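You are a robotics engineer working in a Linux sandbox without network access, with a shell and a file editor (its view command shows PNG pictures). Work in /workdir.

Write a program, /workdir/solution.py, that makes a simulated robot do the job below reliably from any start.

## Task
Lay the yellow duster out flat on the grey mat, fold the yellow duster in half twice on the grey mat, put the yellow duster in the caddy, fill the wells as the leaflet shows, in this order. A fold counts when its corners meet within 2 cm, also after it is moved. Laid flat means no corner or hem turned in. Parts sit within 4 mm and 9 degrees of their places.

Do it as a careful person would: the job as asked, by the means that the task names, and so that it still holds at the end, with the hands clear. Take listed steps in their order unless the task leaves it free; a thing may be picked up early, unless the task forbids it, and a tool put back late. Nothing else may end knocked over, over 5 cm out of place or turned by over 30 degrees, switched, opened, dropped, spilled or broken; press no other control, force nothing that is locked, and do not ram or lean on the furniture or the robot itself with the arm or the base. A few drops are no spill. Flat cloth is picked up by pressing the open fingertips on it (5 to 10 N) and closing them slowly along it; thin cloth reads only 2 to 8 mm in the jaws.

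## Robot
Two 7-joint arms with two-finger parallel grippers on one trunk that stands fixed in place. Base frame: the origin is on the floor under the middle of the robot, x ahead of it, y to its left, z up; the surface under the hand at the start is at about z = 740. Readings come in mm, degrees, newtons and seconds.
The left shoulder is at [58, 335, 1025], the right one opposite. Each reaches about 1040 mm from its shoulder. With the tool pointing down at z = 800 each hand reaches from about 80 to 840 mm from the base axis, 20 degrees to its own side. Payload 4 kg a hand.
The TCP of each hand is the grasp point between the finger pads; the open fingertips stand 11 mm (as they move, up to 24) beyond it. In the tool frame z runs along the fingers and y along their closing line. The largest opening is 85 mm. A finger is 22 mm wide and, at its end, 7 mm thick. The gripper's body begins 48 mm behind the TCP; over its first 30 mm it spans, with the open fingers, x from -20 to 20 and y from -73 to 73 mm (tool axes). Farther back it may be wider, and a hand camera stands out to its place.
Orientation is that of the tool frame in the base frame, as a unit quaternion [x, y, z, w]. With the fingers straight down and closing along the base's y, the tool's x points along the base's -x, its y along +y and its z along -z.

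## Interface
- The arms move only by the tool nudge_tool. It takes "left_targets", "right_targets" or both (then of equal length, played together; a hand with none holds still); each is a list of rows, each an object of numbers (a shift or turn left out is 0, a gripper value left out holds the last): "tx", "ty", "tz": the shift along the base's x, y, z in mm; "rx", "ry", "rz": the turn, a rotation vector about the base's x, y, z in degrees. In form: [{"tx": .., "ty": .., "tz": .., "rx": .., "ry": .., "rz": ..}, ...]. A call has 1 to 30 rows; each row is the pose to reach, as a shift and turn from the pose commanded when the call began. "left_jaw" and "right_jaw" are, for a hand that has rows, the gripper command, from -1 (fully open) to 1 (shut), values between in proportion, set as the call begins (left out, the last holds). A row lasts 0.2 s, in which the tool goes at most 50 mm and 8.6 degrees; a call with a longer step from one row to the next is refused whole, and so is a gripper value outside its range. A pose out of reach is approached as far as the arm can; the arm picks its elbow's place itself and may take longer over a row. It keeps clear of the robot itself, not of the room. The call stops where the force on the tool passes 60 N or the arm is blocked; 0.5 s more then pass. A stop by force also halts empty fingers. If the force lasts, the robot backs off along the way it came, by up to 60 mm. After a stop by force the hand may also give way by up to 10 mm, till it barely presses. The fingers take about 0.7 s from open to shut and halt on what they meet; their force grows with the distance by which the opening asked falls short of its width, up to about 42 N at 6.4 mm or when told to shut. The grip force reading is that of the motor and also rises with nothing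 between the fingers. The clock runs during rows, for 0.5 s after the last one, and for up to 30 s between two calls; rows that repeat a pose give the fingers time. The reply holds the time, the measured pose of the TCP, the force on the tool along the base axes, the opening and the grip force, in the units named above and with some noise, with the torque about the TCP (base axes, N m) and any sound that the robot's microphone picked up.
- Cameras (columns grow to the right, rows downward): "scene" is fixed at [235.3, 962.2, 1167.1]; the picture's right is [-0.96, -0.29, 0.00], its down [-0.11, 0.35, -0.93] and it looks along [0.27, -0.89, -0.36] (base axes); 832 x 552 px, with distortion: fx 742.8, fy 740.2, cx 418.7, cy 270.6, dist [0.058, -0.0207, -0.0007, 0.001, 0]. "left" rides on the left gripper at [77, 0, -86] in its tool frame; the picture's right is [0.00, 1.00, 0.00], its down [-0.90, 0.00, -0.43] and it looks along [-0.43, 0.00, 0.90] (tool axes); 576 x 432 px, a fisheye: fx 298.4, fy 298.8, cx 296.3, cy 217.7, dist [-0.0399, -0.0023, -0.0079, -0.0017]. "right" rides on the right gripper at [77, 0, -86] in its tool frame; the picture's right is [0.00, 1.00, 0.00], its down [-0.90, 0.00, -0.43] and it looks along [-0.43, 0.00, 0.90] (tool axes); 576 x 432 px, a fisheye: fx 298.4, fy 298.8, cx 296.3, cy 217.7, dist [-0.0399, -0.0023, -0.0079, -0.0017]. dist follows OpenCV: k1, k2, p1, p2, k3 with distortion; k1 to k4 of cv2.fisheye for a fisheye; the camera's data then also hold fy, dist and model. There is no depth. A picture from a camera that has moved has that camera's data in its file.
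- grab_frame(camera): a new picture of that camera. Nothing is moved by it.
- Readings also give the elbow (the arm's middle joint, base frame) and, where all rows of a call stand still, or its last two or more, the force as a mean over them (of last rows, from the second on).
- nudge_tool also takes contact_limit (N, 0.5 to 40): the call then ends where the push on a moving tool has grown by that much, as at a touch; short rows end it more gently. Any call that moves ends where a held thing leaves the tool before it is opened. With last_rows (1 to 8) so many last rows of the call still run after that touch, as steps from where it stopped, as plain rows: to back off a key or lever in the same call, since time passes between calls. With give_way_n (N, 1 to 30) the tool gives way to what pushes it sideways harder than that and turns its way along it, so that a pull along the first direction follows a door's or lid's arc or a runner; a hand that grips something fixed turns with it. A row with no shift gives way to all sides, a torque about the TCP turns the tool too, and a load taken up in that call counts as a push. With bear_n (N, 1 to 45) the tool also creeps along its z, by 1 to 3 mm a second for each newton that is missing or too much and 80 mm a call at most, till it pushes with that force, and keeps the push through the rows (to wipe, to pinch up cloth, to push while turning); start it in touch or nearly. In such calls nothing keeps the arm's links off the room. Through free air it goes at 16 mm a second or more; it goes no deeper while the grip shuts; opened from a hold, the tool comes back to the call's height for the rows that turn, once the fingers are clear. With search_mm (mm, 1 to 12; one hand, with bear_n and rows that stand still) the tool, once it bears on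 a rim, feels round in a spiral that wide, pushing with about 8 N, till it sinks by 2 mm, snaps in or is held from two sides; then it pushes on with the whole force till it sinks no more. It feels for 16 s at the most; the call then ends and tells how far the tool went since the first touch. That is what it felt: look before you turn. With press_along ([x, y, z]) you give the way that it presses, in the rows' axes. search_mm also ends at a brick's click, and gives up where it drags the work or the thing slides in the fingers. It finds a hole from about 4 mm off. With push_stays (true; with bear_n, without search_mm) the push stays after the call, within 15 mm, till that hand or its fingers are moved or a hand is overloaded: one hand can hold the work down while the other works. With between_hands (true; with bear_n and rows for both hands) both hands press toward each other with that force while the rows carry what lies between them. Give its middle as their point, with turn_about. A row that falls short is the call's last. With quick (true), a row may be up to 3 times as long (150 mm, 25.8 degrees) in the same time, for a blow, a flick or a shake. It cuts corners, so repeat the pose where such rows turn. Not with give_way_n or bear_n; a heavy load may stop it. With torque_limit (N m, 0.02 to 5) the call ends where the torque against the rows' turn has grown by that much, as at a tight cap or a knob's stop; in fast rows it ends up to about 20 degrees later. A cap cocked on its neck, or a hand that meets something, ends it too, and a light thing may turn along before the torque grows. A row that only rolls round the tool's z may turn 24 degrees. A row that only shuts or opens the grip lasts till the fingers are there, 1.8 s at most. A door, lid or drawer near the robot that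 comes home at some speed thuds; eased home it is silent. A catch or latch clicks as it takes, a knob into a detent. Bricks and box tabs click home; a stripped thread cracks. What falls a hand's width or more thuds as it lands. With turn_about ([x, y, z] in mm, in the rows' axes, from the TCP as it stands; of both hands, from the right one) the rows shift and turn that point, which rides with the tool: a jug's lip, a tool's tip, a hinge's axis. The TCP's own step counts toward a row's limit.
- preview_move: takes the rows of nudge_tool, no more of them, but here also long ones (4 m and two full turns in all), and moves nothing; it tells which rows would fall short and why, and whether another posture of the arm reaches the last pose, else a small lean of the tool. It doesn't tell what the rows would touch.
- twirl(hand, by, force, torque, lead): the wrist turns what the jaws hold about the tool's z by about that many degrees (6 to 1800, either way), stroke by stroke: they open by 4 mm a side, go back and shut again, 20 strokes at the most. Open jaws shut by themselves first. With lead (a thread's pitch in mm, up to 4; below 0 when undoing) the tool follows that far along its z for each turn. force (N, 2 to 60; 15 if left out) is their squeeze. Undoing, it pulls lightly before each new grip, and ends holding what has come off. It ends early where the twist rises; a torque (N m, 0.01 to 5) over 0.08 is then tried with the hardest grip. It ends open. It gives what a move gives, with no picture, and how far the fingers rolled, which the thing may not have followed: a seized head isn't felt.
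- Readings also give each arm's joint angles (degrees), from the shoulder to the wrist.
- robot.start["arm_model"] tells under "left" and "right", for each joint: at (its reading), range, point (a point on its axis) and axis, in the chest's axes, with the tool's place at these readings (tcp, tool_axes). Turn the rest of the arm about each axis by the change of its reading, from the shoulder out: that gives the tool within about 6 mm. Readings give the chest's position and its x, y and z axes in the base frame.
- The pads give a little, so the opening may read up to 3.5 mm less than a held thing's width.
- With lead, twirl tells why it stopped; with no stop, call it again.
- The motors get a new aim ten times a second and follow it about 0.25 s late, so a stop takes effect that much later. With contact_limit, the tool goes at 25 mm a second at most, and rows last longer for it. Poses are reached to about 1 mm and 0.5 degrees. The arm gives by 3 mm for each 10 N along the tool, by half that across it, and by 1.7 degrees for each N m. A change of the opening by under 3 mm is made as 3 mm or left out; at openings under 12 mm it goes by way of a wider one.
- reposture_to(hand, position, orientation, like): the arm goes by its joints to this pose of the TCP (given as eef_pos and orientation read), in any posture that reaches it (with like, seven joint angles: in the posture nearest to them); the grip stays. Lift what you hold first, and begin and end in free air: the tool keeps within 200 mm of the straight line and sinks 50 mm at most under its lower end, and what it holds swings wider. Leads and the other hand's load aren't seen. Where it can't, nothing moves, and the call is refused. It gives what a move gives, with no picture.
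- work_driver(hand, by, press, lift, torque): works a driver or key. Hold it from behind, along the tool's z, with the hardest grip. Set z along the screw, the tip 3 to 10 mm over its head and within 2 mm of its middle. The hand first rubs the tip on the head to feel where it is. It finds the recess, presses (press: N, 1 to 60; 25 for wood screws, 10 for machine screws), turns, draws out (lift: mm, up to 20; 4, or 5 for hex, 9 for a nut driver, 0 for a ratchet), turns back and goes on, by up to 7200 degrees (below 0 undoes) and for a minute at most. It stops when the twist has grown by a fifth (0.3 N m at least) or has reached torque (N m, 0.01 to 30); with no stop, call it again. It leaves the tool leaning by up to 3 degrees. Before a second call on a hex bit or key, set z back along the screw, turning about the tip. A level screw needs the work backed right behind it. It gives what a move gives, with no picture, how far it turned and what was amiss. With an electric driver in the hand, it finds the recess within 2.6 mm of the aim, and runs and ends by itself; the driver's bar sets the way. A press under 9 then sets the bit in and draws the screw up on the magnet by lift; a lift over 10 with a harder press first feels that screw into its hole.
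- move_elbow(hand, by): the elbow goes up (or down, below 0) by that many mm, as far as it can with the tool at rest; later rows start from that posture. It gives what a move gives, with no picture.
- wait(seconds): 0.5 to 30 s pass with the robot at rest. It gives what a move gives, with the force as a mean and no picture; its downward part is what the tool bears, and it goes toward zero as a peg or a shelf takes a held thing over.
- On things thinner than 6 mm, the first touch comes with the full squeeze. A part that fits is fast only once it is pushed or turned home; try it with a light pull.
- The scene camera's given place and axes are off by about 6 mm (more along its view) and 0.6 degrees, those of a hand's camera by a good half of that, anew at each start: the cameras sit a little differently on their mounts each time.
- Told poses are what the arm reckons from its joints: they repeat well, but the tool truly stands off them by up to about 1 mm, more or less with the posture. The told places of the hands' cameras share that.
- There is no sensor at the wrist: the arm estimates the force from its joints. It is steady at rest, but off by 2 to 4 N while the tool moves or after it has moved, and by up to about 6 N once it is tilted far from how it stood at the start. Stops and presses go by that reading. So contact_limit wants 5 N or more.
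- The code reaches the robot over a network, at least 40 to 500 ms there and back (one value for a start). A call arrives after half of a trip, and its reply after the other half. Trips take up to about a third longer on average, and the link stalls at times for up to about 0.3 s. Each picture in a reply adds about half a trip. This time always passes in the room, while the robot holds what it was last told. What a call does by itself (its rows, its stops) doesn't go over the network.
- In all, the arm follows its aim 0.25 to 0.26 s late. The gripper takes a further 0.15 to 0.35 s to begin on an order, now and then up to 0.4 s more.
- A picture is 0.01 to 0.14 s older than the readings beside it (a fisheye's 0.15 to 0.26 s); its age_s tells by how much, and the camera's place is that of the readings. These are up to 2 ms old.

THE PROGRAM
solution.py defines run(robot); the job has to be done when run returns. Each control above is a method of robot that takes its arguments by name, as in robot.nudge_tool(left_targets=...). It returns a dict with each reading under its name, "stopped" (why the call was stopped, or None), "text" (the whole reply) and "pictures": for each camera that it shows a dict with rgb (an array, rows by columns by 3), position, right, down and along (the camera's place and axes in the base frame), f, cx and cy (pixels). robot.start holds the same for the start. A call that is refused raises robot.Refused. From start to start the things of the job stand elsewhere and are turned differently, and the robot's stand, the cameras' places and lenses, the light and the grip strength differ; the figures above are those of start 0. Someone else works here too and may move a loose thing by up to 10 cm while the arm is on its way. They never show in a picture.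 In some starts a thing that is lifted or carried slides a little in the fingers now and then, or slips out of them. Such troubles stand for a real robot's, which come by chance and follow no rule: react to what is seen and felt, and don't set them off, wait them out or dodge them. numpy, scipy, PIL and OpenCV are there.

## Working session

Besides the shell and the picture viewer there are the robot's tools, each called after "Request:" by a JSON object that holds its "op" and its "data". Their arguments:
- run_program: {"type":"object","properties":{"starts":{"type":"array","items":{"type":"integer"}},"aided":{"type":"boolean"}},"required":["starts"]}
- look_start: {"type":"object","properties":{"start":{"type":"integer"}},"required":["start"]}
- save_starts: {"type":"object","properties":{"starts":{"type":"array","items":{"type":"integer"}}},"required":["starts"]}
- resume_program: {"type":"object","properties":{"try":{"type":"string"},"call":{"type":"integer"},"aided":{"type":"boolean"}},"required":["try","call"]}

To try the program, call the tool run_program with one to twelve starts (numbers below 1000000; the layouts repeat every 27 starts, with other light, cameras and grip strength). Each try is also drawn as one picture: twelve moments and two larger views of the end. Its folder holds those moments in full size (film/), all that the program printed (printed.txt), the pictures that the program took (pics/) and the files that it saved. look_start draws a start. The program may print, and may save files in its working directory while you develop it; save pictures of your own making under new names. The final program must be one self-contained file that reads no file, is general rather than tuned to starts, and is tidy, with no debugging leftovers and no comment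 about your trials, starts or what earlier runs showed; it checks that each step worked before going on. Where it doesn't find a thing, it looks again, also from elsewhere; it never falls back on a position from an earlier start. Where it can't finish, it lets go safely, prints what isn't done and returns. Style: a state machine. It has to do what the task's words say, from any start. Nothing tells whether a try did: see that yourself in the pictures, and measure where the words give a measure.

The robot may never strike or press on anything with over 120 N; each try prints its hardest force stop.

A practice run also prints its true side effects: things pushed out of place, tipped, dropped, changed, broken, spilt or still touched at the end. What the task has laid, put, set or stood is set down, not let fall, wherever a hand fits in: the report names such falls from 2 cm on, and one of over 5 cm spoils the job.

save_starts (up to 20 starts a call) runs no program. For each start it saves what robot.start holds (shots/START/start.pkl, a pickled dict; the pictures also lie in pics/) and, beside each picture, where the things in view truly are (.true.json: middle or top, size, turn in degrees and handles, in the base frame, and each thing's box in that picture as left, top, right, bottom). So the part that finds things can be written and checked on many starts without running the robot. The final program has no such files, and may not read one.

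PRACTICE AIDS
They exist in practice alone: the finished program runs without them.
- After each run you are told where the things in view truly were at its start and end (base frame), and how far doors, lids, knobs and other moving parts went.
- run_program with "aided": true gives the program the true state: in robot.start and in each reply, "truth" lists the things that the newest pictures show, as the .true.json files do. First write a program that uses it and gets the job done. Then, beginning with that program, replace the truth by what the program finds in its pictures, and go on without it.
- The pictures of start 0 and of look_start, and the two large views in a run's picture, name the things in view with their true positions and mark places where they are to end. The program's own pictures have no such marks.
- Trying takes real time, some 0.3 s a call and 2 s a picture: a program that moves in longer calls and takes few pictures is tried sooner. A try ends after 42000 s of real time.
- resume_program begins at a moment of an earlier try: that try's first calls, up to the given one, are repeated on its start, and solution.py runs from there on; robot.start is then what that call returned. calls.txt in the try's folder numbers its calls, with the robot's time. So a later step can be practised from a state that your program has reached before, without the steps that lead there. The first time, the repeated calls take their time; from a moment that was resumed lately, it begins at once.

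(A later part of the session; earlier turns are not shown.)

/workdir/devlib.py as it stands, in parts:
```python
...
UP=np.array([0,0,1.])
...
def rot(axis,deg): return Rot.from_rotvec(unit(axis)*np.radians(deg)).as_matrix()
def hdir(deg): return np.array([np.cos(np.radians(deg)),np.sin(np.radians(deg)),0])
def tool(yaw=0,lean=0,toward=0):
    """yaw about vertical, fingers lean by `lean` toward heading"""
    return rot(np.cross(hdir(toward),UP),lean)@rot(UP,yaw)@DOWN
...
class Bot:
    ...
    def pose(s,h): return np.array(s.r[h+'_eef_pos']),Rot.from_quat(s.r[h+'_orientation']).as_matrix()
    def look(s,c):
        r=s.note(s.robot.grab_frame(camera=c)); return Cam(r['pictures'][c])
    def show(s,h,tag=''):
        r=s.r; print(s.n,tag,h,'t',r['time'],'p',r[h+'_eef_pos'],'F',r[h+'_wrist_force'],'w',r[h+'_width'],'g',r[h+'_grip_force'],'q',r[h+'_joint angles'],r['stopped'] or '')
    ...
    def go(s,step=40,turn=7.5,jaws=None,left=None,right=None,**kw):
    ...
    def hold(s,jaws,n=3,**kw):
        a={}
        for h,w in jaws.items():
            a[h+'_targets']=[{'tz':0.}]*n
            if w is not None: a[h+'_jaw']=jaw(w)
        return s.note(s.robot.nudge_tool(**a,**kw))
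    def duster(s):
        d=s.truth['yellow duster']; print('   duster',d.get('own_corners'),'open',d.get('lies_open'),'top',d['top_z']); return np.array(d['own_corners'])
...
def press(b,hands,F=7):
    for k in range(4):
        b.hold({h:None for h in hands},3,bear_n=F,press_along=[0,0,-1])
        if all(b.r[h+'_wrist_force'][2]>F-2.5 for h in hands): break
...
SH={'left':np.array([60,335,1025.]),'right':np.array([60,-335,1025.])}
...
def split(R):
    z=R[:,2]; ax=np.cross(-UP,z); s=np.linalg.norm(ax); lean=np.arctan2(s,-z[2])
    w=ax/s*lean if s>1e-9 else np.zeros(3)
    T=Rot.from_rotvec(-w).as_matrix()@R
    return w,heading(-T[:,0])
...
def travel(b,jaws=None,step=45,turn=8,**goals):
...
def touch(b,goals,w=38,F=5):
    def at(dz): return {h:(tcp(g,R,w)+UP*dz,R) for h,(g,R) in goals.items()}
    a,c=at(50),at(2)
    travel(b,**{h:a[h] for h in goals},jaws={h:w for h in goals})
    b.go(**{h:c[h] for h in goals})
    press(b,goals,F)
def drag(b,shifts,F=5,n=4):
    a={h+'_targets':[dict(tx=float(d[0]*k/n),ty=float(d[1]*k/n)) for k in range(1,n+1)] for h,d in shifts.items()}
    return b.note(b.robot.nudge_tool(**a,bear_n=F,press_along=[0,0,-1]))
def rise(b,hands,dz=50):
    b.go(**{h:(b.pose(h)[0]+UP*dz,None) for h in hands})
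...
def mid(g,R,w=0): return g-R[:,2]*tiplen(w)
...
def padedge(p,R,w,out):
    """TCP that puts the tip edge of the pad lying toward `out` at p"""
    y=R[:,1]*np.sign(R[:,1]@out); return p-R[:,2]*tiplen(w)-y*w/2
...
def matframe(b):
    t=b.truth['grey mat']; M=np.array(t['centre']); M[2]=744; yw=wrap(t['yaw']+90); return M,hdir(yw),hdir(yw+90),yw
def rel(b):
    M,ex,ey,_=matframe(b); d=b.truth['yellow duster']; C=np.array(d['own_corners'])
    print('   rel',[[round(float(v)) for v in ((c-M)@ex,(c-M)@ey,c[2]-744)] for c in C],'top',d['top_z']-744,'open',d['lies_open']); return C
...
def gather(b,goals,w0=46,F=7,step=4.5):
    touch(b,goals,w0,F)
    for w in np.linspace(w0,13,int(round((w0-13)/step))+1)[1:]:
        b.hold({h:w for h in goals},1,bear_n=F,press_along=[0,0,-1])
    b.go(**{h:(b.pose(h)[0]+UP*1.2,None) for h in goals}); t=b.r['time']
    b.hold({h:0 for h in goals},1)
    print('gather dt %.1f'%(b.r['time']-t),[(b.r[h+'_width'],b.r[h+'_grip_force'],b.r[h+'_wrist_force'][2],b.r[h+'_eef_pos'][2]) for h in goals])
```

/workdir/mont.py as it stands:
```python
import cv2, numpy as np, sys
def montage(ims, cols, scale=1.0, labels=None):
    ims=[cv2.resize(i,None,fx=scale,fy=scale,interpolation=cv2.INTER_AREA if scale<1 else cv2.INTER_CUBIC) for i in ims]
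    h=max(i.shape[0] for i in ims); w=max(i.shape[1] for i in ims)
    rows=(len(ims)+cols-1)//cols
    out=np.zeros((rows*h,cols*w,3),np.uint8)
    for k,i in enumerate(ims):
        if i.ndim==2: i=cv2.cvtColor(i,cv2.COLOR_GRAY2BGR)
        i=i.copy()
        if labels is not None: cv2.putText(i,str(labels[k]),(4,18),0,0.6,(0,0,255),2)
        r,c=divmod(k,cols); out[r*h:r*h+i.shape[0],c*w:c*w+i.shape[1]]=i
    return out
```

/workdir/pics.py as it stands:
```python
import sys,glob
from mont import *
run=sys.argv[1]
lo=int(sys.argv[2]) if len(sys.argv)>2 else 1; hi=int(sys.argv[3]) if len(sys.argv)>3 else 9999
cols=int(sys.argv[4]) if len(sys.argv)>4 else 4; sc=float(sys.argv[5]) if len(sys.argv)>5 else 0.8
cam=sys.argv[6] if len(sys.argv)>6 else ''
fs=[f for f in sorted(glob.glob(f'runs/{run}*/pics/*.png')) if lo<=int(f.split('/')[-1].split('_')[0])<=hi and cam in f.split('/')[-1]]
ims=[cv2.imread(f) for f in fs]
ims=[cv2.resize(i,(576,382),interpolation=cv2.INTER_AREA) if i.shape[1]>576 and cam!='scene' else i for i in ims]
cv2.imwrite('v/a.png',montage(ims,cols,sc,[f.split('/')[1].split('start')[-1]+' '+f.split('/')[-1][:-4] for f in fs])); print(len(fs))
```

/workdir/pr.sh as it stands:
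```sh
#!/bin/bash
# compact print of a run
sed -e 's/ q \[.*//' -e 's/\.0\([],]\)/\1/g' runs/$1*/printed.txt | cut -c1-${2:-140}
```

View /workdir/v/a.png

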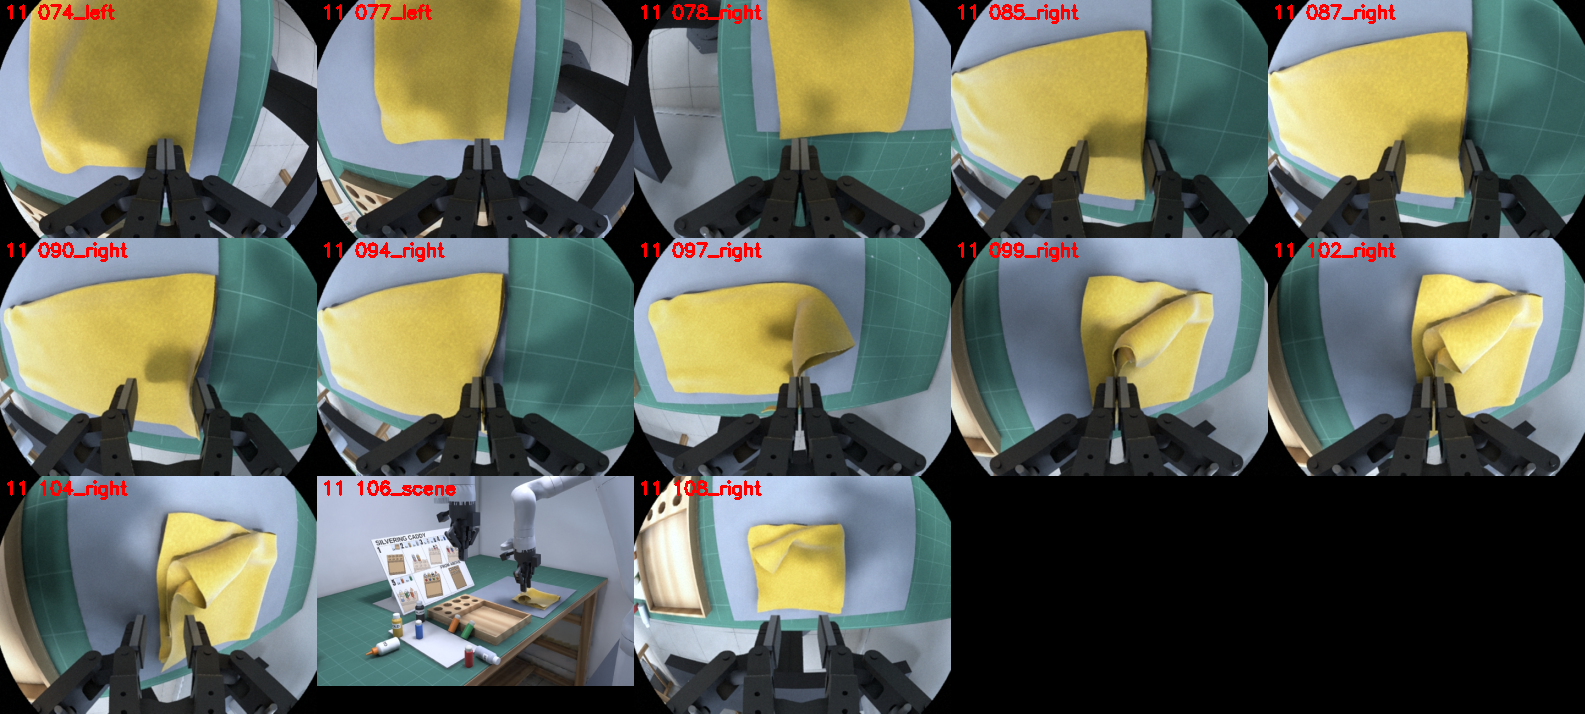

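```bash
cd /workdir; grep -n "" runs/051_start11/calls.txt | sed -n 70,75p; cat > solution.py <<'E'
import sys; sys.path.insert(0,'/workdir')
from devlib import *
def run(robot):
    b=Bot(robot); h='right'; b.hold({h:None},1); b.look(h)
    M,ex,ey,yw=matframe(b); C=rel(b)
    p,R0=b.pose(h); g=p+R0[:,2]*24; g[2]=745; R=lambda l: tool(yw+180,l,yw-90)
    e=((C[1]+C[2])-(C[0]+C[3]))/2; D=((C[1]+C[2])/2-g)@ey; dx=e@ex; print('D',D,dx)
    at=lambda y,z,l: (mid(g+ey*y+ex*dx*y/D+UP*z,R(l)),R(l))
    for P in ([at(12,26,12),at(30,32,32)],[at(70,34,42)],[at(150,30,42)],[at(D-60,26,30)],[at(D-20,14,15),at(D-15,7,15)]):
        b.go(right=P,step=10,turn=5); b.look(h); rel(b)
    b.go(right=[at(D-10,7,15)],jaws={h:14},step=4); b.look(h); rel(b)
    b.go(right=[at(D+18,6,15),at(D+40,80,10)],step=8,turn=5); b.look('scene')
    travel(b,right=(M+[-90,40,170],tool(180))); b.look(h); rel(b)
E
```

```text
70:70 112.0 s nudge_tool
71:71 113.3 s nudge_tool
72:72 114.7 s nudge_tool
73:73 114.9 s grab_frame
74:74 118.2 s nudge_tool
75:75 118.5 s grab_frame
```

Request:
{"op": "resume_program", "data": {"try": "051_start11", "call": 72, "aided": true}}

```text
start 11: the program ran to its end; ended at 137 s after 18 calls; force stops 0; side effects: none; picture: runs/052_start11/film.png
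truly, at the start (base frame, mm): yellow duster middle [735.0, -456.0, 741.0], its own corners [[940.0, -536.0, 741.0], [815.0, -261.0, 742.0], [538.0, -385.0, 741.0], [680.0, -540.0, 749.0]], 98% lying open; grey mat top [595.0, -100.0, 744.0], turned -86.0 degrees; caddy top [531.0, 220.0, 746.0], turned -90.0 degrees; caddy middle [580.0, 220.0, 755.0], turned -90.0 degrees; silver paint bottle middle [399.0, 395.0, 755.0], turned -94.0 degrees; gold paint bottle middle [690.0, 477.0, 783.0], turned -159.0 degrees; black paint bottle middle [715.0, 368.0, 783.0], turned -123.0 degrees; white glue bottle middle [648.0, 558.0, 757.0], turned -7.0 degrees; red paint dauber middle [423.0, 445.0, 770.0], turned -60.0 degrees; blue paint dauber middle [628.0, 443.0, 776.0], turned 170.0 degrees; green paint dauber middle [520.0, 338.0, 769.0], turned 103.0 degrees; orange paint dauber middle [580.0, 337.0, 770.0], turned 56.0 degrees; grey mat middle [595.0, -100.0, 742.0], turned -86.0 degrees; bottle board middle [595.0, 422.0, 743.0], turned -93.0 degrees
truly, at the end (base frame, mm): yellow duster middle [508.0, -64.0, 749.0], its own corners [[434.0, 4.0, 750.0], [438.0, 2.0, 745.0], [433.0, 5.0, 746.0], [438.0, 5.0, 749.0]], 26% lying open; grey mat top [595.0, -100.0, 744.0], turned -86.0 degrees; caddy top [531.0, 220.0, 746.0], turned -90.0 degrees; caddy middle [580.0, 220.0, 755.0], turned -90.0 degrees; silver paint bottle middle [399.0, 395.0, 755.0], turned -94.0 degrees; gold paint bottle middle [690.0, 477.0, 783.0], turned -159.0 degrees; black paint bottle middle [715.0, 368.0, 783.0], turned -123.0 degrees; white glue bottle middle [648.0, 558.0, 757.0], turned -7.0 degrees; red paint dauber middle [423.0, 445.0, 770.0], turned -60.0 degrees; blue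 paint dauber middle [628.0, 443.0, 776.0], turned 170.0 degrees; green paint dauber middle [520.0, 338.0, 769.0], turned 103.0 degrees; orange paint dauber middle [580.0, 337.0, 770.0], turned 56.0 degrees; grey mat middle [595.0, -100.0, 742.0], turned -86.0 degrees; bottle board middle [595.0, 422.0, 743.0], turned -93.0 degrees; caddy leaflet middle [908.0, 171.0, 873.0], turned -87.0 degrees
   rel [[-154, -179, 22], [-150, 113, 1], [-152, 114, 1], [-150, -176, 21]] top 25.0 open 0.5
D 277.09396085648007 0.7768784057297655
   rel [[-155, -136, 47], [-150, 113, 1], [-152, 114, 1], [-150, -125, 43]] top 47.0 open 0.46
   rel [[-154, -77, 32], [-150, 113, 1], [-152, 114, 1], [-150, -78, 33]] top 53.0 open 0.42
   rel [[-154, 1, 30], [-150, 113, 1], [-152, 114, 1], [-149, 1, 31]] top 36.0 open 0.36
   rel [[-154, 67, 29], [-150, 113, 1], [-152, 114, 1], [-149, 67, 29]] top 32.0 open 0.29
   rel [[-152, 113, 16], [-150, 113, 1], [-154, 116, 1], [-147, 114, 16]] top 27.0 open 0.26
   rel [[-153, 115, 6], [-150, 113, 1], [-154, 116, 2], [-149, 116, 5]] top 26.0 open 0.26
   rel [[-153, 115, 6], [-150, 113, 1], [-154, 116, 2], [-149, 116, 5]] top 26.0 open 0.26
```

```bash
cd /workdir; python pics.py 052 90 199 5 0.55
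```

```text
9
```

View /workdir/v/a.png

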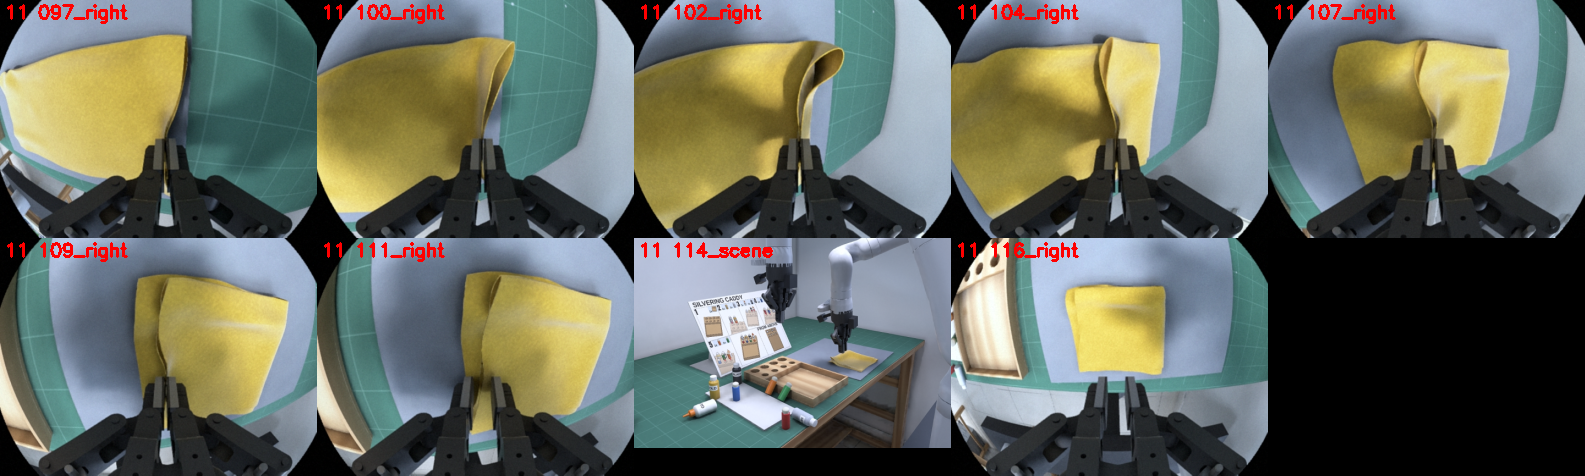

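```bash
cd /workdir; tail -2 runs/052_start11/calls.txt; cat > solution.py <<'E'
import sys; sys.path.insert(0,'/workdir')
from devlib import *
def run(robot):
    b=Bot(robot); h='left'; b.hold({h:None},1); b.look('right'); C=b.duster()
    d=hdir(-41); tip=C.mean(0); tip[2]=744; E=tip+d*9; w=56; R=tool(-41+180)
    travel(b,right=([480,-420,950],tool(180)))
    travel(b,left=(mid(E+UP*70,R,w),R),jaws={h:w})
    b.go(left=(mid(E+UP*3,R,w),R)); press(b,[h],5); b.show(h); b.look(h); b.duster()
    for w in (48,40,33,26,19,13):
        b.hold({h:w},1,bear_n=5,press_along=[0,0,-1])
    b.look(h); b.duster()
    b.go(left=(b.pose(h)[0]+UP*1.2,None)); b.hold({h:0},1); b.show(h); b.look(h); b.duster()
    rise(b,[h],40); b.show(h); b.look(h); b.duster()
    B=np.array([531,220,746.]); 
    at=lambda x,y,z: (mid(B+[x,y,z],R),R)
    b.go(left=[at(-40,-220,130),at(30,-180,235)],step=20); b.look('scene'); b.duster()
    b.go(left=[at(75,-75,235),at(65,-65,195)],step=15); b.look('scene'); b.look(h); b.duster()
    b.go(left=[at(0,0,130),at(-45,45,60),at(-68,68,10)],step=12); b.look('scene'); b.look(h); b.duster(); b.show(h)
    b.hold({h:36},3); b.look(h); b.duster()
    rise(b,[h],150); b.look(h); b.look('scene'); b.duster()
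E
```

```text
89 136.2 s nudge_tool
90 136.5 s grab_frame
```

Request:
{"op": "resume_program", "data": {"try": "052_start11", "call": 89, "aided": true}}

```text
start 11: the program ran to its end; ended at 183 s after 33 calls; force stops 0; side effects: none; picture: runs/053_start11/film.png
truly, at the start (base frame, mm): yellow duster middle [735.0, -456.0, 741.0], its own corners [[940.0, -536.0, 741.0], [815.0, -261.0, 742.0], [538.0, -385.0, 741.0], [680.0, -540.0, 749.0]], 98% lying open; grey mat top [595.0, -100.0, 744.0], turned -86.0 degrees; caddy top [531.0, 220.0, 746.0], turned -90.0 degrees; caddy middle [580.0, 220.0, 755.0], turned -90.0 degrees; silver paint bottle middle [399.0, 395.0, 755.0], turned -94.0 degrees; gold paint bottle middle [690.0, 477.0, 783.0], turned -159.0 degrees; black paint bottle middle [715.0, 368.0, 783.0], turned -123.0 degrees; white glue bottle middle [648.0, 558.0, 757.0], turned -7.0 degrees; red paint dauber middle [423.0, 445.0, 770.0], turned -60.0 degrees; blue paint dauber middle [628.0, 443.0, 776.0], turned 170.0 degrees; green paint dauber middle [520.0, 338.0, 769.0], turned 103.0 degrees; orange paint dauber middle [580.0, 337.0, 770.0], turned 56.0 degrees; grey mat middle [595.0, -100.0, 742.0], turned -86.0 degrees; bottle board middle [595.0, 422.0, 743.0], turned -93.0 degrees
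truly, at the end (base frame, mm): yellow duster middle [545.0, 211.0, 759.0], its own corners [[454.0, 301.0, 756.0], [536.0, 82.0, 741.0], [455.0, 291.0, 747.0], [466.0, 302.0, 750.0]], 27% lying open; grey mat top [595.0, -100.0, 744.0], turned -86.0 degrees; caddy top [531.0, 220.0, 746.0], turned -90.0 degrees; caddy middle [580.0, 220.0, 755.0], turned -90.0 degrees; silver paint bottle middle [399.0, 395.0, 755.0], turned -94.0 degrees; gold paint bottle middle [690.0, 477.0, 783.0], turned -159.0 degrees; black paint bottle middle [715.0, 368.0, 783.0], turned -123.0 degrees; white glue bottle middle [648.0, 558.0, 757.0], turned -7.0 degrees; red paint dauber middle [423.0, 445.0, 770.0], turned -60.0 degrees; blue paint dauber middle [628.0, 443.0, 776.0], turned 170.0 degrees; green paint dauber middle [520.0, 338.0, 769.0], turned 103.0 degrees; orange paint dauber middle [580.0, 337.0, 770.0], turned 56.0 degrees; bottle board middle [595.0, 422.0, 743.0], turned -93.0 degrees; grey mat middle [595.0, -100.0, 742.0], turned -86.0 degrees
   duster [[434.0, 4.0, 750.0], [438.0, 2.0, 745.0], [433.0, 5.0, 746.0], [438.0, 5.0, 749.0]] open 0.26 top 770.0
7  left t 146.7 p [442.7, -2.2, 763.4] F [1.0, 0.0, 5.1] w 56.4 g 0.7 q [43.7, 46.4, 5.0, 93.9, -6.0, 39.8, 5.0] 
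   duster [[434.0, 4.0, 749.0], [438.0, 2.0, 744.0], [433.0, 5.0, 745.0], [438.0, 5.0, 749.0]] open 0.26 top 770.0
   duster [[436.0, 6.0, 759.0], [441.0, 5.0, 744.0], [436.0, 6.0, 745.0], [438.0, 2.0, 753.0]] open 0.25 top 772.0
17  left t 163.2 p [443.2, -1.4, 768.1] F [3.0, 0.1, 4.1] w 3.6 g 4.0 q [43.7, 45.8, 5.0, 94.2, -5.9, 39.9, 4.9] 
   duster [[435.0, 7.0, 758.0], [439.0, 4.0, 744.0], [435.0, 7.0, 745.0], [439.0, 4.0, 753.0]] open 0.24 top 773.0
19  left t 164.6 p [441.8, -1.8, 807.1] F [2.3, -0.6, 1.8] w 3.6 g 3.7 q [43.9, 41.8, 5.2, 93.1, -5.4, 45.0, 4.4] 
   duster [[433.0, 6.0, 798.0], [439.0, 3.0, 746.0], [435.0, 6.0, 782.0], [437.0, 3.0, 792.0]] open 0.23 top 808.0
   duster [[553.0, 48.0, 996.0], [497.0, 26.0, 760.0], [554.0, 48.0, 980.0], [556.0, 45.0, 990.0]] open 0.12 top 1002.0
   duster [[588.0, 162.0, 956.0], [530.0, 93.0, 741.0], [590.0, 163.0, 940.0], [592.0, 160.0, 950.0]] open 0.14 top 962.0
   duster [[454.0, 296.0, 770.0], [536.0, 82.0, 741.0], [456.0, 296.0, 755.0], [457.0, 293.0, 765.0]] open 0.26 top 792.0
28  left t 177.8 p [462.2, 287.7, 780.5] F [1.7, -1.3, 1.7] w 3.6 g 4.1 q [8.9, 36.2, 4.2, 114.4, -4.8, 29.3, 39.7] 
   duster [[454.0, 301.0, 756.0], [536.0, 82.0, 741.0], [455.0, 291.0, 747.0], [466.0, 302.0, 750.0]] open 0.27 top 791.0
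   duster [[454.0, 301.0, 756.0], [536.0, 82.0, 741.0], [455.0, 291.0, 747.0], [466.0, 302.0, 750.0]] open 0.27 top 791.0
```

```bash
cd /workdir; python - <<'E'
import cv2,glob
from mont import montage
fs=sorted(glob.glob('runs/053*/pics/*.png'))[-13:]
ims=[cv2.imread(f) for f in fs]
ims=[cv2.resize(i[170:470,300:700],(576,432)) if i.shape[1]>576 else i for i in ims]
cv2.imwrite('v/a.png',montage(ims,5,.55,[f.split('/')[-1] for f in fs]))
E
```

```text
(no output)
```

View /workdir/v/a.png

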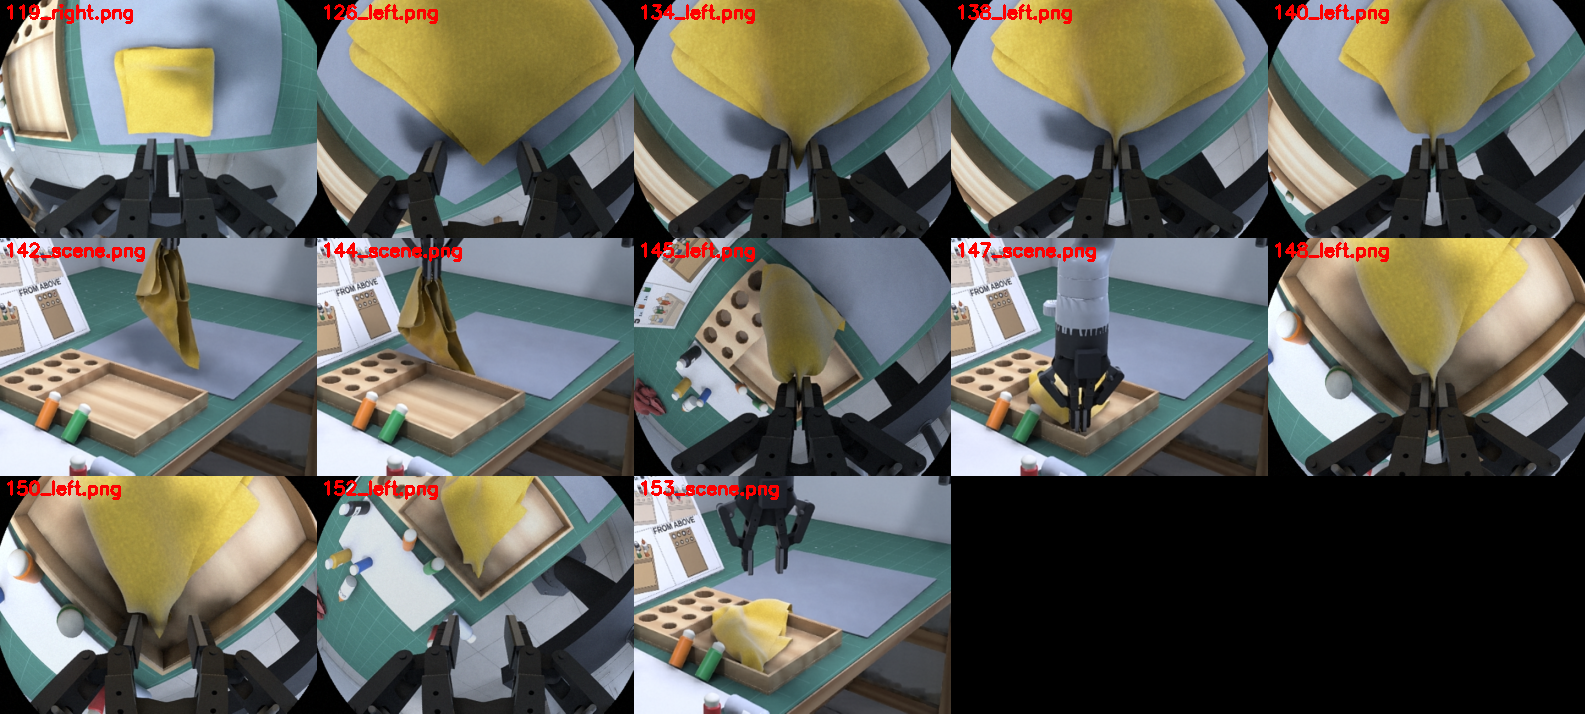

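```bash
cd /workdir; for r in 035 039; do cat runs/${r}_start11/solution.py | tail -n +3; bash pr.sh $r 120 | grep duster; done; python - <<'E'
import cv2,glob
from mont import montage
fs=sorted(glob.glob('runs/035*/pics/*.png'))[-15:]+sorted(glob.glob('runs/039*/pics/*.png'))[-15:]
ims=[cv2.imread(f) for f in fs]
ims=[cv2.resize(i[170:470,300:700],(576,432)) if i.shape[1]>576 else i for i in ims]
cv2.imwrite('v/a.png',montage(ims,6,.45,[f[5:8]+' '+f.split('/')[-1] for f in fs]))
E
```

```text
def run(robot):
    b=Bot(robot); h='left'; b.hold({h:None},1); b.look('right'); C=b.duster()
    ey=hdir(94); ex=np.cross(ey,UP); yw=heading(ex)
    E=np.array([530,-138,744.]); w=44; R=tool(yw+180,4,yw+90)
    travel(b,right=([480,-420,950],tool(180)))
    inner=lambda z,w: (padedge(E+ey*32+UP*z,R,w,ey),R)
    travel(b,left=inner(70,w),jaws={h:w})
    b.go(left=inner(9,w)); b.look(h); press(b,[h],5); b.show(h); b.look(h); b.duster()
    for w in (33,22,11,0):
        squeeze(b,h,w,ey*5.5,5); b.look(h); b.duster()
    rise(b,[h],40); b.show(h); b.look(h); b.look('scene'); b.duster()
    B=np.array([531,220,746.]); R=lambda l: tool(180,l,90)
    at=lambda y,z,l=0: (mid(B+[0,y,z],R(l)),R(l))
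    b.go(left=[at(-290,120),at(-200,150)],step=20); b.look('scene'); b.duster()
    b.go(left=[at(-60,125),at(10,90)],step=15); b.look('scene'); b.look(h); b.duster()
    b.go(left=[at(55,45),at(66,12)],step=12); b.look('scene'); b.look(h); b.duster(); b.show(h)
    b.hold({h:28},3); b.look(h); b.duster()
    rise(b,[h],150); b.look(h); b.look('scene'); b.duster()
   duster [[452, 3, 748], [469, 9, 745], [450, 5, 745], [452, 11, 748]] open 0.27 top 773.0
   duster [[452, 3, 748], [469, 9, 744], [450, 5, 744], [452, 11, 748]] open 0.27 top 776.0
   duster [[450, 0, 747], [469, 9, 744], [450, 5, 744], [452, 10, 748]] open 0.27 top 777.0
   duster [[450, 0, 747], [469, 9, 745], [450, 5, 745], [452, 10, 748]] open 0.26 top 780.0
   duster [[451, -2, 748], [469, 9, 745], [450, 5, 745], [452, 10, 748]] open 0.24 top 778.0
   duster [[451, -2, 749], [469, 9, 745], [450, 7, 745], [453, 12, 749]] open 0.24 top 779.0
   duster [[455, -2, 748], [469, 9, 745], [453, 10, 745], [458, 9, 748]] open 0.23 top 809.0
   duster [[482, 48, 771], [500, -23, 757], [488, 14, 751], [497, 26, 752]] open 0.09 top 920.0
   duster [[483, 173, 747], [489, 131, 747], [470, 148, 747], [496, 148, 746]] open 0.18 top 865.0
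   duster [[483, 175, 747], [494, 145, 747], [474, 152, 747], [499, 153, 747]] open 0.25 top 793.0
   duster [[483, 175, 747], [494, 143, 747], [474, 152, 747], [499, 153, 747]] open 0.27 top 793.0
   duster [[483, 175, 747], [492, 146, 748], [475, 152, 747], [499, 153, 747]] open 0.28 top 777.0
def run(robot):
    b=Bot(robot); h='left'; b.hold({h:None},1); b.look('right'); C=rel(b)
    ey=hdir(94); ex=np.cross(ey,UP); yw=heading(ex)
    E=np.array([500,-141,744.]); lam=16; w=56; R=tool(yw+180,lam,yw+90); off=np.zeros(3); z0=7*np.sin(np.radians(lam))
    travel(b,right=([480,-420,950],tool(180)))
    at=lambda y,z,w=w: (padedge(E+ey*y+UP*z,R,w,-ey)+off,R)
    travel(b,**{h:at(-12,60)},jaws={h:w})
    b.go(**{h:at(-12,4)}); press(b,[h],4); b.show(h)
    dz=b.pose(h)[0][2]-at(-12,z0)[0][2]; print('dz',dz); off[2]=dz+1.2
    b.go(**{h:[at(-12,z0+1),at(-9,z0)]},step=2); b.look(h)
    for y,z in ((5,z0),(12,6),(18,12),(26,20),(32,26)):
        b.go(**{h:at(y,z)},step=1.5); b.show(h); b.look(h); rel(b)
    for w in (40,26,12,0):
        b.go(**{h:at(y,z,w)},step=3,jaws={h:w})
    b.show(h); b.look(h); rel(b)
    rise(b,[h],40); b.show(h); b.look(h); b.look('scene'); rel(b)
    B=np.array([531-30,220,746.]); R=lambda l: tool(180,l,90)
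    at=lambda y,z,l=0: (mid(B+[0,y,z],R(l)),R(l))
    b.go(left=[at(-260,110),at(-170,125)],step=20); b.look('scene'); b.duster()
    b.go(left=[at(-60,110),at(10,80)],step=15); b.look('scene'); b.look(h); b.duster()
    b.go(left=[at(55,45),at(70,12)],step=12); b.look('scene'); b.look(h); b.duster(); b.show(h)
    b.hold({h:24},3); b.look(h); b.duster()
    rise(b,[h],150); b.look(h); b.look('scene'); b.duster()
   duster [[466, 92, 756], [467, 1, 744], [447, -1, 747], [450, 28, 745]] open 0.15 top 883.0
   duster [[431, 179, 747], [449, 136, 750], [439, 124, 757], [441, 149, 747]] open 0.24 top 839.0
   duster [[432, 192, 747], [451, 153, 748], [443, 135, 747], [442, 165, 747]] open 0.3 top 781.0
   duster [[432, 192, 747], [451, 153, 748], [443, 135, 747], [442, 165, 747]] open 0.3 top 781.0
   duster [[432, 192, 747], [451, 153, 748], [443, 135, 747], [442, 165, 747]] open 0.3 top 781.0
```

View /workdir/v/a.png

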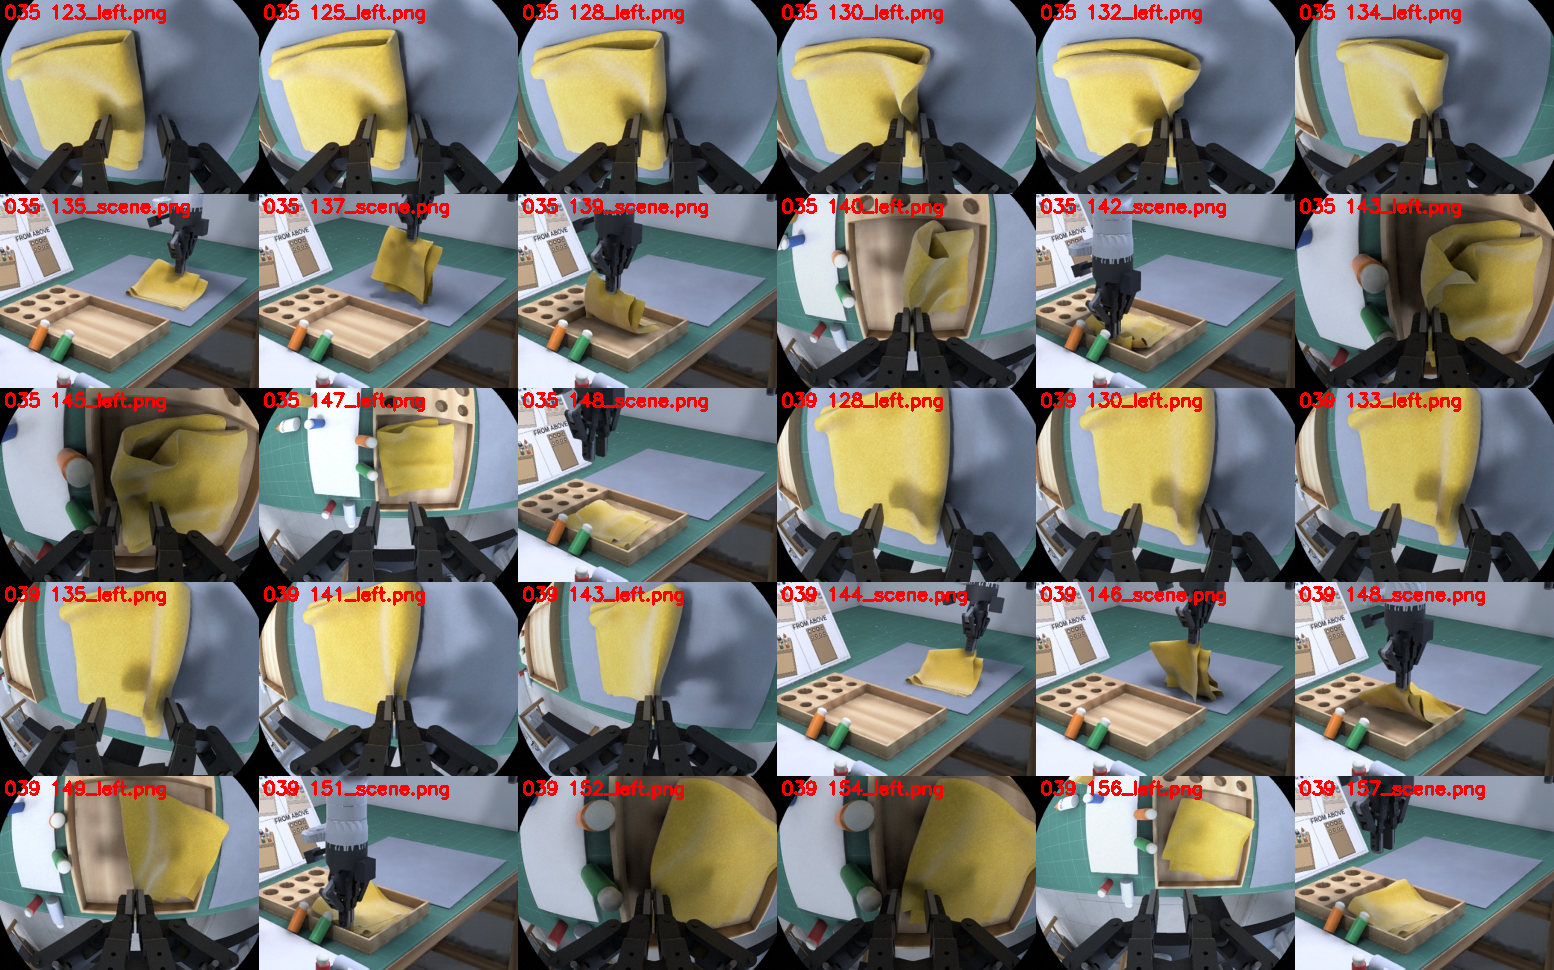

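```bash
cd /workdir; sed -n 38,43p runs/050_start11/calls.txt; cat >> devlib.py <<'E'
def scoop(b,h,E,inw,R,lam,w=44,deep=(14,17),back=13):
    z0=-4+7*np.sin(np.radians(lam))
    at=lambda x,z,w=w: {h:(padedge(E+inw*x+UP*(z+z0),R,w,-inw),R)}
    travel(b,**at(-back,45),jaws={h:w}); b.go(**at(-back,-.8),step=8); b.show(h); b.look(h)
    b.go(**at(0,-.5),step=1.5); b.go(**{h:[at(3,3.5)[h],at(*deep)[h]]},step=1.5); b.look(h); rel(b)
    for w in (28,14,0):
        b.go(**at(deep[0]+2,deep[1],w),step=3,jaws={h:w})
    b.show(h); b.look(h); assert b.r[h+'_width']>1.8
    return rel(b)
def roll(b,h,C,ex,ey,yw,over=0):
    p,R0=b.pose(h); g=p+R0[:,2]*24; g[2]=745; R=lambda l: tool(yw+180,l,yw-90)
    e=((C[1]+C[2])-(C[0]+C[3]))/2; D=((C[1]+C[2])/2-g)@ey+over; dx=e@ex; print('D',D,dx)
    at=lambda y,z,l: (mid(g+ey*y+ex*dx*y/D+UP*z,R(l)),R(l))
    for P in ([at(12,26,12),at(30,32,32),at(70,34,40),at(120,30,35)],[at(D-60,26,20),at(D-20,14,12),at(D-15,7,10)]):
        b.go(right=P,step=10,turn=5); b.look(h); rel(b); b.show(h)
    b.go(right=[at(D-10,7,10)],jaws={h:14},step=4); b.look(h); rel(b)
    b.go(right=[at(D+6,7,10),at(D+8,60,10)],step=8,turn=5); b.look(h); return rel(b)
E
cat > solution.py <<'E'
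import sys; sys.path.insert(0,'/workdir')
from devlib import *
def run(robot):
    b=Bot(robot); b.hold({'left':None},1); b.look('left')
    M,ex,ey,yw=matframe(b); C=rel(b); ic=17
    D=lambda v: dict(zip(SH,v)); sg=D((1,-1))
    R=lambda h,l=0,d=0: tool(yw+d+180-90*sg[h],l,yw+180)
    half=np.linalg.norm(b.pose('left')[0]-b.pose('right')[0])/2
    y0=(b.pose('left')[0]+b.pose('right')[0]-2*M)@ey/2+3; xs=30; L=151-17
    at=lambda h,x,z,l=0,y=0: (mid(M+ex*x+ey*(sg[h]*half+y0+y)+UP*z,R(h,l)),R(h,l))
    b.go(**{h:[at(h,xs-L-30,L+25),at(h,xs-L-20,L+6),at(h,xs-L+50,L-52,5)] for h in SH},step=10); b.look('left'); rel(b)
    b.go(**{h:[at(h,xs-28,30,15,-5),at(h,xs-12,10,15,-7)] for h in SH},step=10); b.look('left'); b.look('right'); rel(b)
    h='right'
    b.go(right=at(h,xs-6,8,15,-7),jaws={h:16},step=4)
    b.go(right=[at(h,xs+18,10,15,-7),at(h,xs+25,60,10,-7)],step=10); b.look(h); C=rel(b)
    g=C[3]+ex*30+ey*22; g[2]=746
    touch(b,{h:(g,R(h))},0,3)
    drag(b,{h:(C[0]-C[3])*[1,1,0]},3,4); b.look(h); rel(b)
    rise(b,[h],50); b.look(h); C=rel(b)
    C=scoop(b,h,M-ey*180+ex*((C[0]-M)@ex+68),ey,tool(yw+180,10,yw+90),10)
    d=184-(C[1]-M)@ey
    for k in (.5,.5):
        b.go(**{h:(b.pose(h)[0]+ey*d*k,None) for h in SH},step=6); b.look('left'); C=rel(b)
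    h='left'; p,Q=b.pose(h)
    b.go(left=(p+ex*6-UP*2,Q),jaws={h:16},step=4)
    b.go(left=[(p+ex*30,Q),(p+ex*35+UP*60,Q)],step=10); b.look(h); C=rel(b)
    travel(b,left=(M+[-60,480,260],tool(180)))
    C=roll(b,'right',C,ex,ey,yw)
    travel(b,right=(M+[-40,90,170],tool(180))); b.look('right'); rel(b)
E
```

```text
38 66.2 s nudge_tool
39 66.5 s grab_frame
40 66.9 s grab_frame
41 70.8 s nudge_tool
42 71.0 s grab_frame
43 74.5 s nudge_tool
```

Request:
{"op": "resume_program", "data": {"try": "050_start11", "call": 41, "aided": true}}

```text
start 11: the program ran to its end; ended at 138 s after 45 calls; force stops 0; side effects: none; picture: runs/054_start11/film.png
truly, at the start (base frame, mm): yellow duster middle [735.0, -456.0, 741.0], its own corners [[940.0, -536.0, 741.0], [815.0, -261.0, 742.0], [538.0, -385.0, 741.0], [680.0, -540.0, 749.0]], 98% lying open; grey mat top [595.0, -100.0, 744.0], turned -86.0 degrees; caddy top [531.0, 220.0, 746.0], turned -90.0 degrees; caddy middle [580.0, 220.0, 755.0], turned -90.0 degrees; silver paint bottle middle [399.0, 395.0, 755.0], turned -94.0 degrees; gold paint bottle middle [690.0, 477.0, 783.0], turned -159.0 degrees; black paint bottle middle [715.0, 368.0, 783.0], turned -123.0 degrees; white glue bottle middle [648.0, 558.0, 757.0], turned -7.0 degrees; red paint dauber middle [423.0, 445.0, 770.0], turned -60.0 degrees; blue paint dauber middle [628.0, 443.0, 776.0], turned 170.0 degrees; green paint dauber middle [520.0, 338.0, 769.0], turned 103.0 degrees; orange paint dauber middle [580.0, 337.0, 770.0], turned 56.0 degrees; grey mat middle [595.0, -100.0, 742.0], turned -86.0 degrees; bottle board middle [595.0, 422.0, 743.0], turned -93.0 degrees
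truly, at the end (base frame, mm): yellow duster middle [547.0, -7.0, 752.0], its own corners [[468.0, 49.0, 747.0], [472.0, 29.0, 745.0], [472.0, 67.0, 745.0], [500.0, 21.0, 746.0]], 28% lying open; grey mat top [595.0, -100.0, 744.0], turned -86.0 degrees; caddy top [531.0, 220.0, 746.0], turned -90.0 degrees; caddy middle [580.0, 220.0, 755.0], turned -90.0 degrees; silver paint bottle middle [399.0, 395.0, 755.0], turned -94.0 degrees; gold paint bottle middle [690.0, 477.0, 783.0], turned -159.0 degrees; black paint bottle middle [715.0, 368.0, 783.0], turned -123.0 degrees; white glue bottle middle [648.0, 558.0, 757.0], turned -7.0 degrees; red paint dauber middle [423.0, 445.0, 770.0], turned -60.0 degrees; blue paint dauber middle [628.0, 443.0, 776.0], turned 170.0 degrees; green paint dauber middle [520.0, 338.0, 769.0], turned 103.0 degrees; orange paint dauber middle [580.0, 337.0, 770.0], turned 56.0 degrees; grey mat middle [595.0, -100.0, 742.0], turned -86.0 degrees; bottle board middle [595.0, 422.0, 743.0], turned -93.0 degrees; caddy leaflet middle [908.0, 171.0, 873.0], turned -87.0 degrees
   rel [[-169, -188, 20], [-169, 111, 17], [-183, 125, 33], [-183, -169, 27]] top 169.0 open 0.1
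   rel [[-119, -185, 1], [-115, 116, 1], [-119, 126, 1], [-121, -168, 1]] top 94.0 open 0.29
   rel [[-116, -189, 1], [-117, 111, 1], [-110, 119, 2], [-112, -177, 2]] top 22.0 open 0.51
   rel [[-115, -190, 1], [-117, 110, 1], [-110, 119, 1], [-109, -178, 2]] top 18.0 open 0.52
   rel [[-115, -190, 1], [-117, 110, 1], [-113, 108, 2], [-111, -189, 2]] top 19.0 open 0.49
   rel [[-115, -190, 0], [-117, 110, 1], [-112, 110, 2], [-111, -184, 2]] top 18.0 open 0.5
19  right t 98.4 p [560.4, -277.8, 766.3] F [-0.2, 0.8, 0.3] w 44.4 g 0.0 q [-1.8, 46.5, -2.1, 94.3, -13.5, 40.6, 15.0] 
   rel [[-112, -185, 22], [-117, 110, 1], [-112, 111, 2], [-110, -179, 18]] top 22.0 open 0.48
26  right t 110.5 p [560.0, -271.0, 781.7] F [0.1, 1.4, -2.1] w 2.1 g 39.1 q [-0.4, 45.0, -1.4, 93.7, -13.2, 42.9, 13.0] 
   rel [[-111, -182, 21], [-117, 110, 1], [-112, 111, 2], [-108, -178, 17]] top 24.0 open 0.48
   rel [[-111, -148, 22], [-116, 125, 1], [-111, 140, 1], [-107, -142, 14]] top 24.0 open 0.47
   rel [[-110, -112, 22], [-114, 137, 1], [-111, 174, 1], [-107, -105, 13]] top 23.0 open 0.46
   rel [[-110, -112, 22], [-114, 137, 1], [-111, 174, 1], [-107, -105, 13]] top 23.0 open 0.47
D 245.9532797329909 -4.09923853614109
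   rel [[-115, 42, 30], [-114, 137, 1], [-111, 174, 1], [-94, 31, 7]] top 51.0 open 0.36
37  right t 128.1 p [543.0, -60.1, 795.0] F [1.3, -0.2, -2.3] w 2.1 g 38.4 q [53.5, 65.6, 25.1, 56.8, 5.9, 81.1, -35.9] 
   rel [[-114, 156, 11], [-114, 137, 1], [-111, 175, 1], [-86, 128, 2]] top 28.0 open 0.28
39  right t 131.6 p [534.2, 40.6, 778.3] F [0.8, -3.2, 2.9] w 2.1 g 38.9 q [48.8, 59.3, 15.6, 61.8, -5.6, 65.5, -33.7] 
   rel [[-116, 157, 4], [-114, 137, 1], [-111, 175, 1], [-86, 127, 2]] top 28.0 open 0.28
   rel [[-116, 157, 3], [-114, 137, 1], [-111, 175, 1], [-86, 127, 2]] top 27.0 open 0.28
   rel [[-116, 157, 3], [-114, 137, 1], [-111, 175, 1], [-86, 127, 2]] top 27.0 open 0.28
```

```bash
cd /workdir; python pics.py 054 57 199 6 0.45
```

```text
18
```

View /workdir/v/a.png

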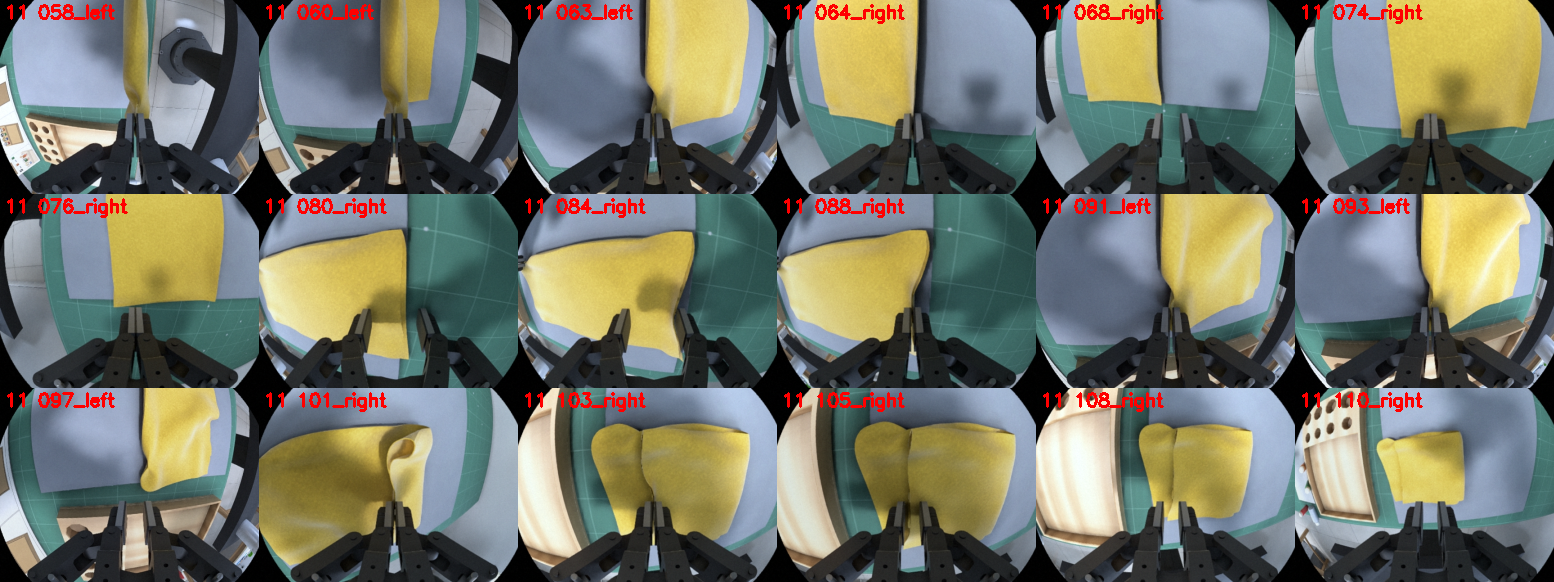

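```bash
cd /workdir; cat > solution.py <<'E'
import sys; sys.path.insert(0,'/workdir')
from devlib import *
def run(robot):
    b=Bot(robot); b.hold({'left':None},1); b.look('left')
    M,ex,ey,yw=matframe(b); C=rel(b); mu=20
    D=lambda v: dict(zip(SH,v))
    R=lambda l=0: rot(-ex,l)@tool(yw+180,mu,yw)
    g=D(((C[2]+C[3])/2+ex*9,(C[0]+C[1])/2-ex*28))
    for h in SH: g[h][2]=745
    travel(b,left=(g['left']+[-80,120,130],R()),right=(g['right']+[0,-60,130],R()))
    gather(b,{h:(g[h],R()) for h in SH}); b.look('left'); b.look('right'); rel(b)
    assert min(b.r[h+'_width'] for h in SH)>1.8
    half=np.linalg.norm(g['left']-g['right'])/2; sg=D((-1,1))
    x0=-186+9+half+3; ys=130; L=151-15
    at=lambda h,y,z,l=0: (M+ey*y+ex*(sg[h]*half+x0)+UP*z-R(l)[:,2]*24.2+R(l)[:,0]*11,R(l))
    b.go(**{h:[(b.pose(h)[0]+UP*100,None),at(h,ys-L-30,L+25)] for h in SH},step=20); b.look('left'); b.look('scene'); rel(b)
    b.go(**{h:[at(h,ys-L-20,L+4),at(h,ys-L+50,L-54,5)] for h in SH},step=10); b.look('left'); b.look('right'); rel(b)
    b.go(**{h:[at(h,ys-28,28,10),at(h,ys-10,8,10)] for h in SH},step=10); b.look('left'); b.look('right'); rel(b)
    for h in SH: b.show(h)
    b.go(**{h:at(h,ys-4,6,10) for h in SH},jaws={h:16 for h in SH},step=4)
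    b.go(**{h:[at(h,ys+20,8,10),at(h,ys+25,60,5)] for h in SH},step=10)
    b.look('left'); b.look('right'); C=rel(b)
    g=D((C[3]+ex*15+ey*22,C[0]-ex*30+ey*22))
    for h in SH: g[h][2]=746
    touch(b,{h:(g[h],R()) for h in SH},0,3)
    drag(b,D(((C[2]-C[3])*[1,1,0],(C[1]-C[0])*[1,1,0])),3,4); b.look('left'); rel(b)
    rise(b,SH,70); b.look('left'); b.look('right'); C=rel(b)
E
```

```text
(no output)
```

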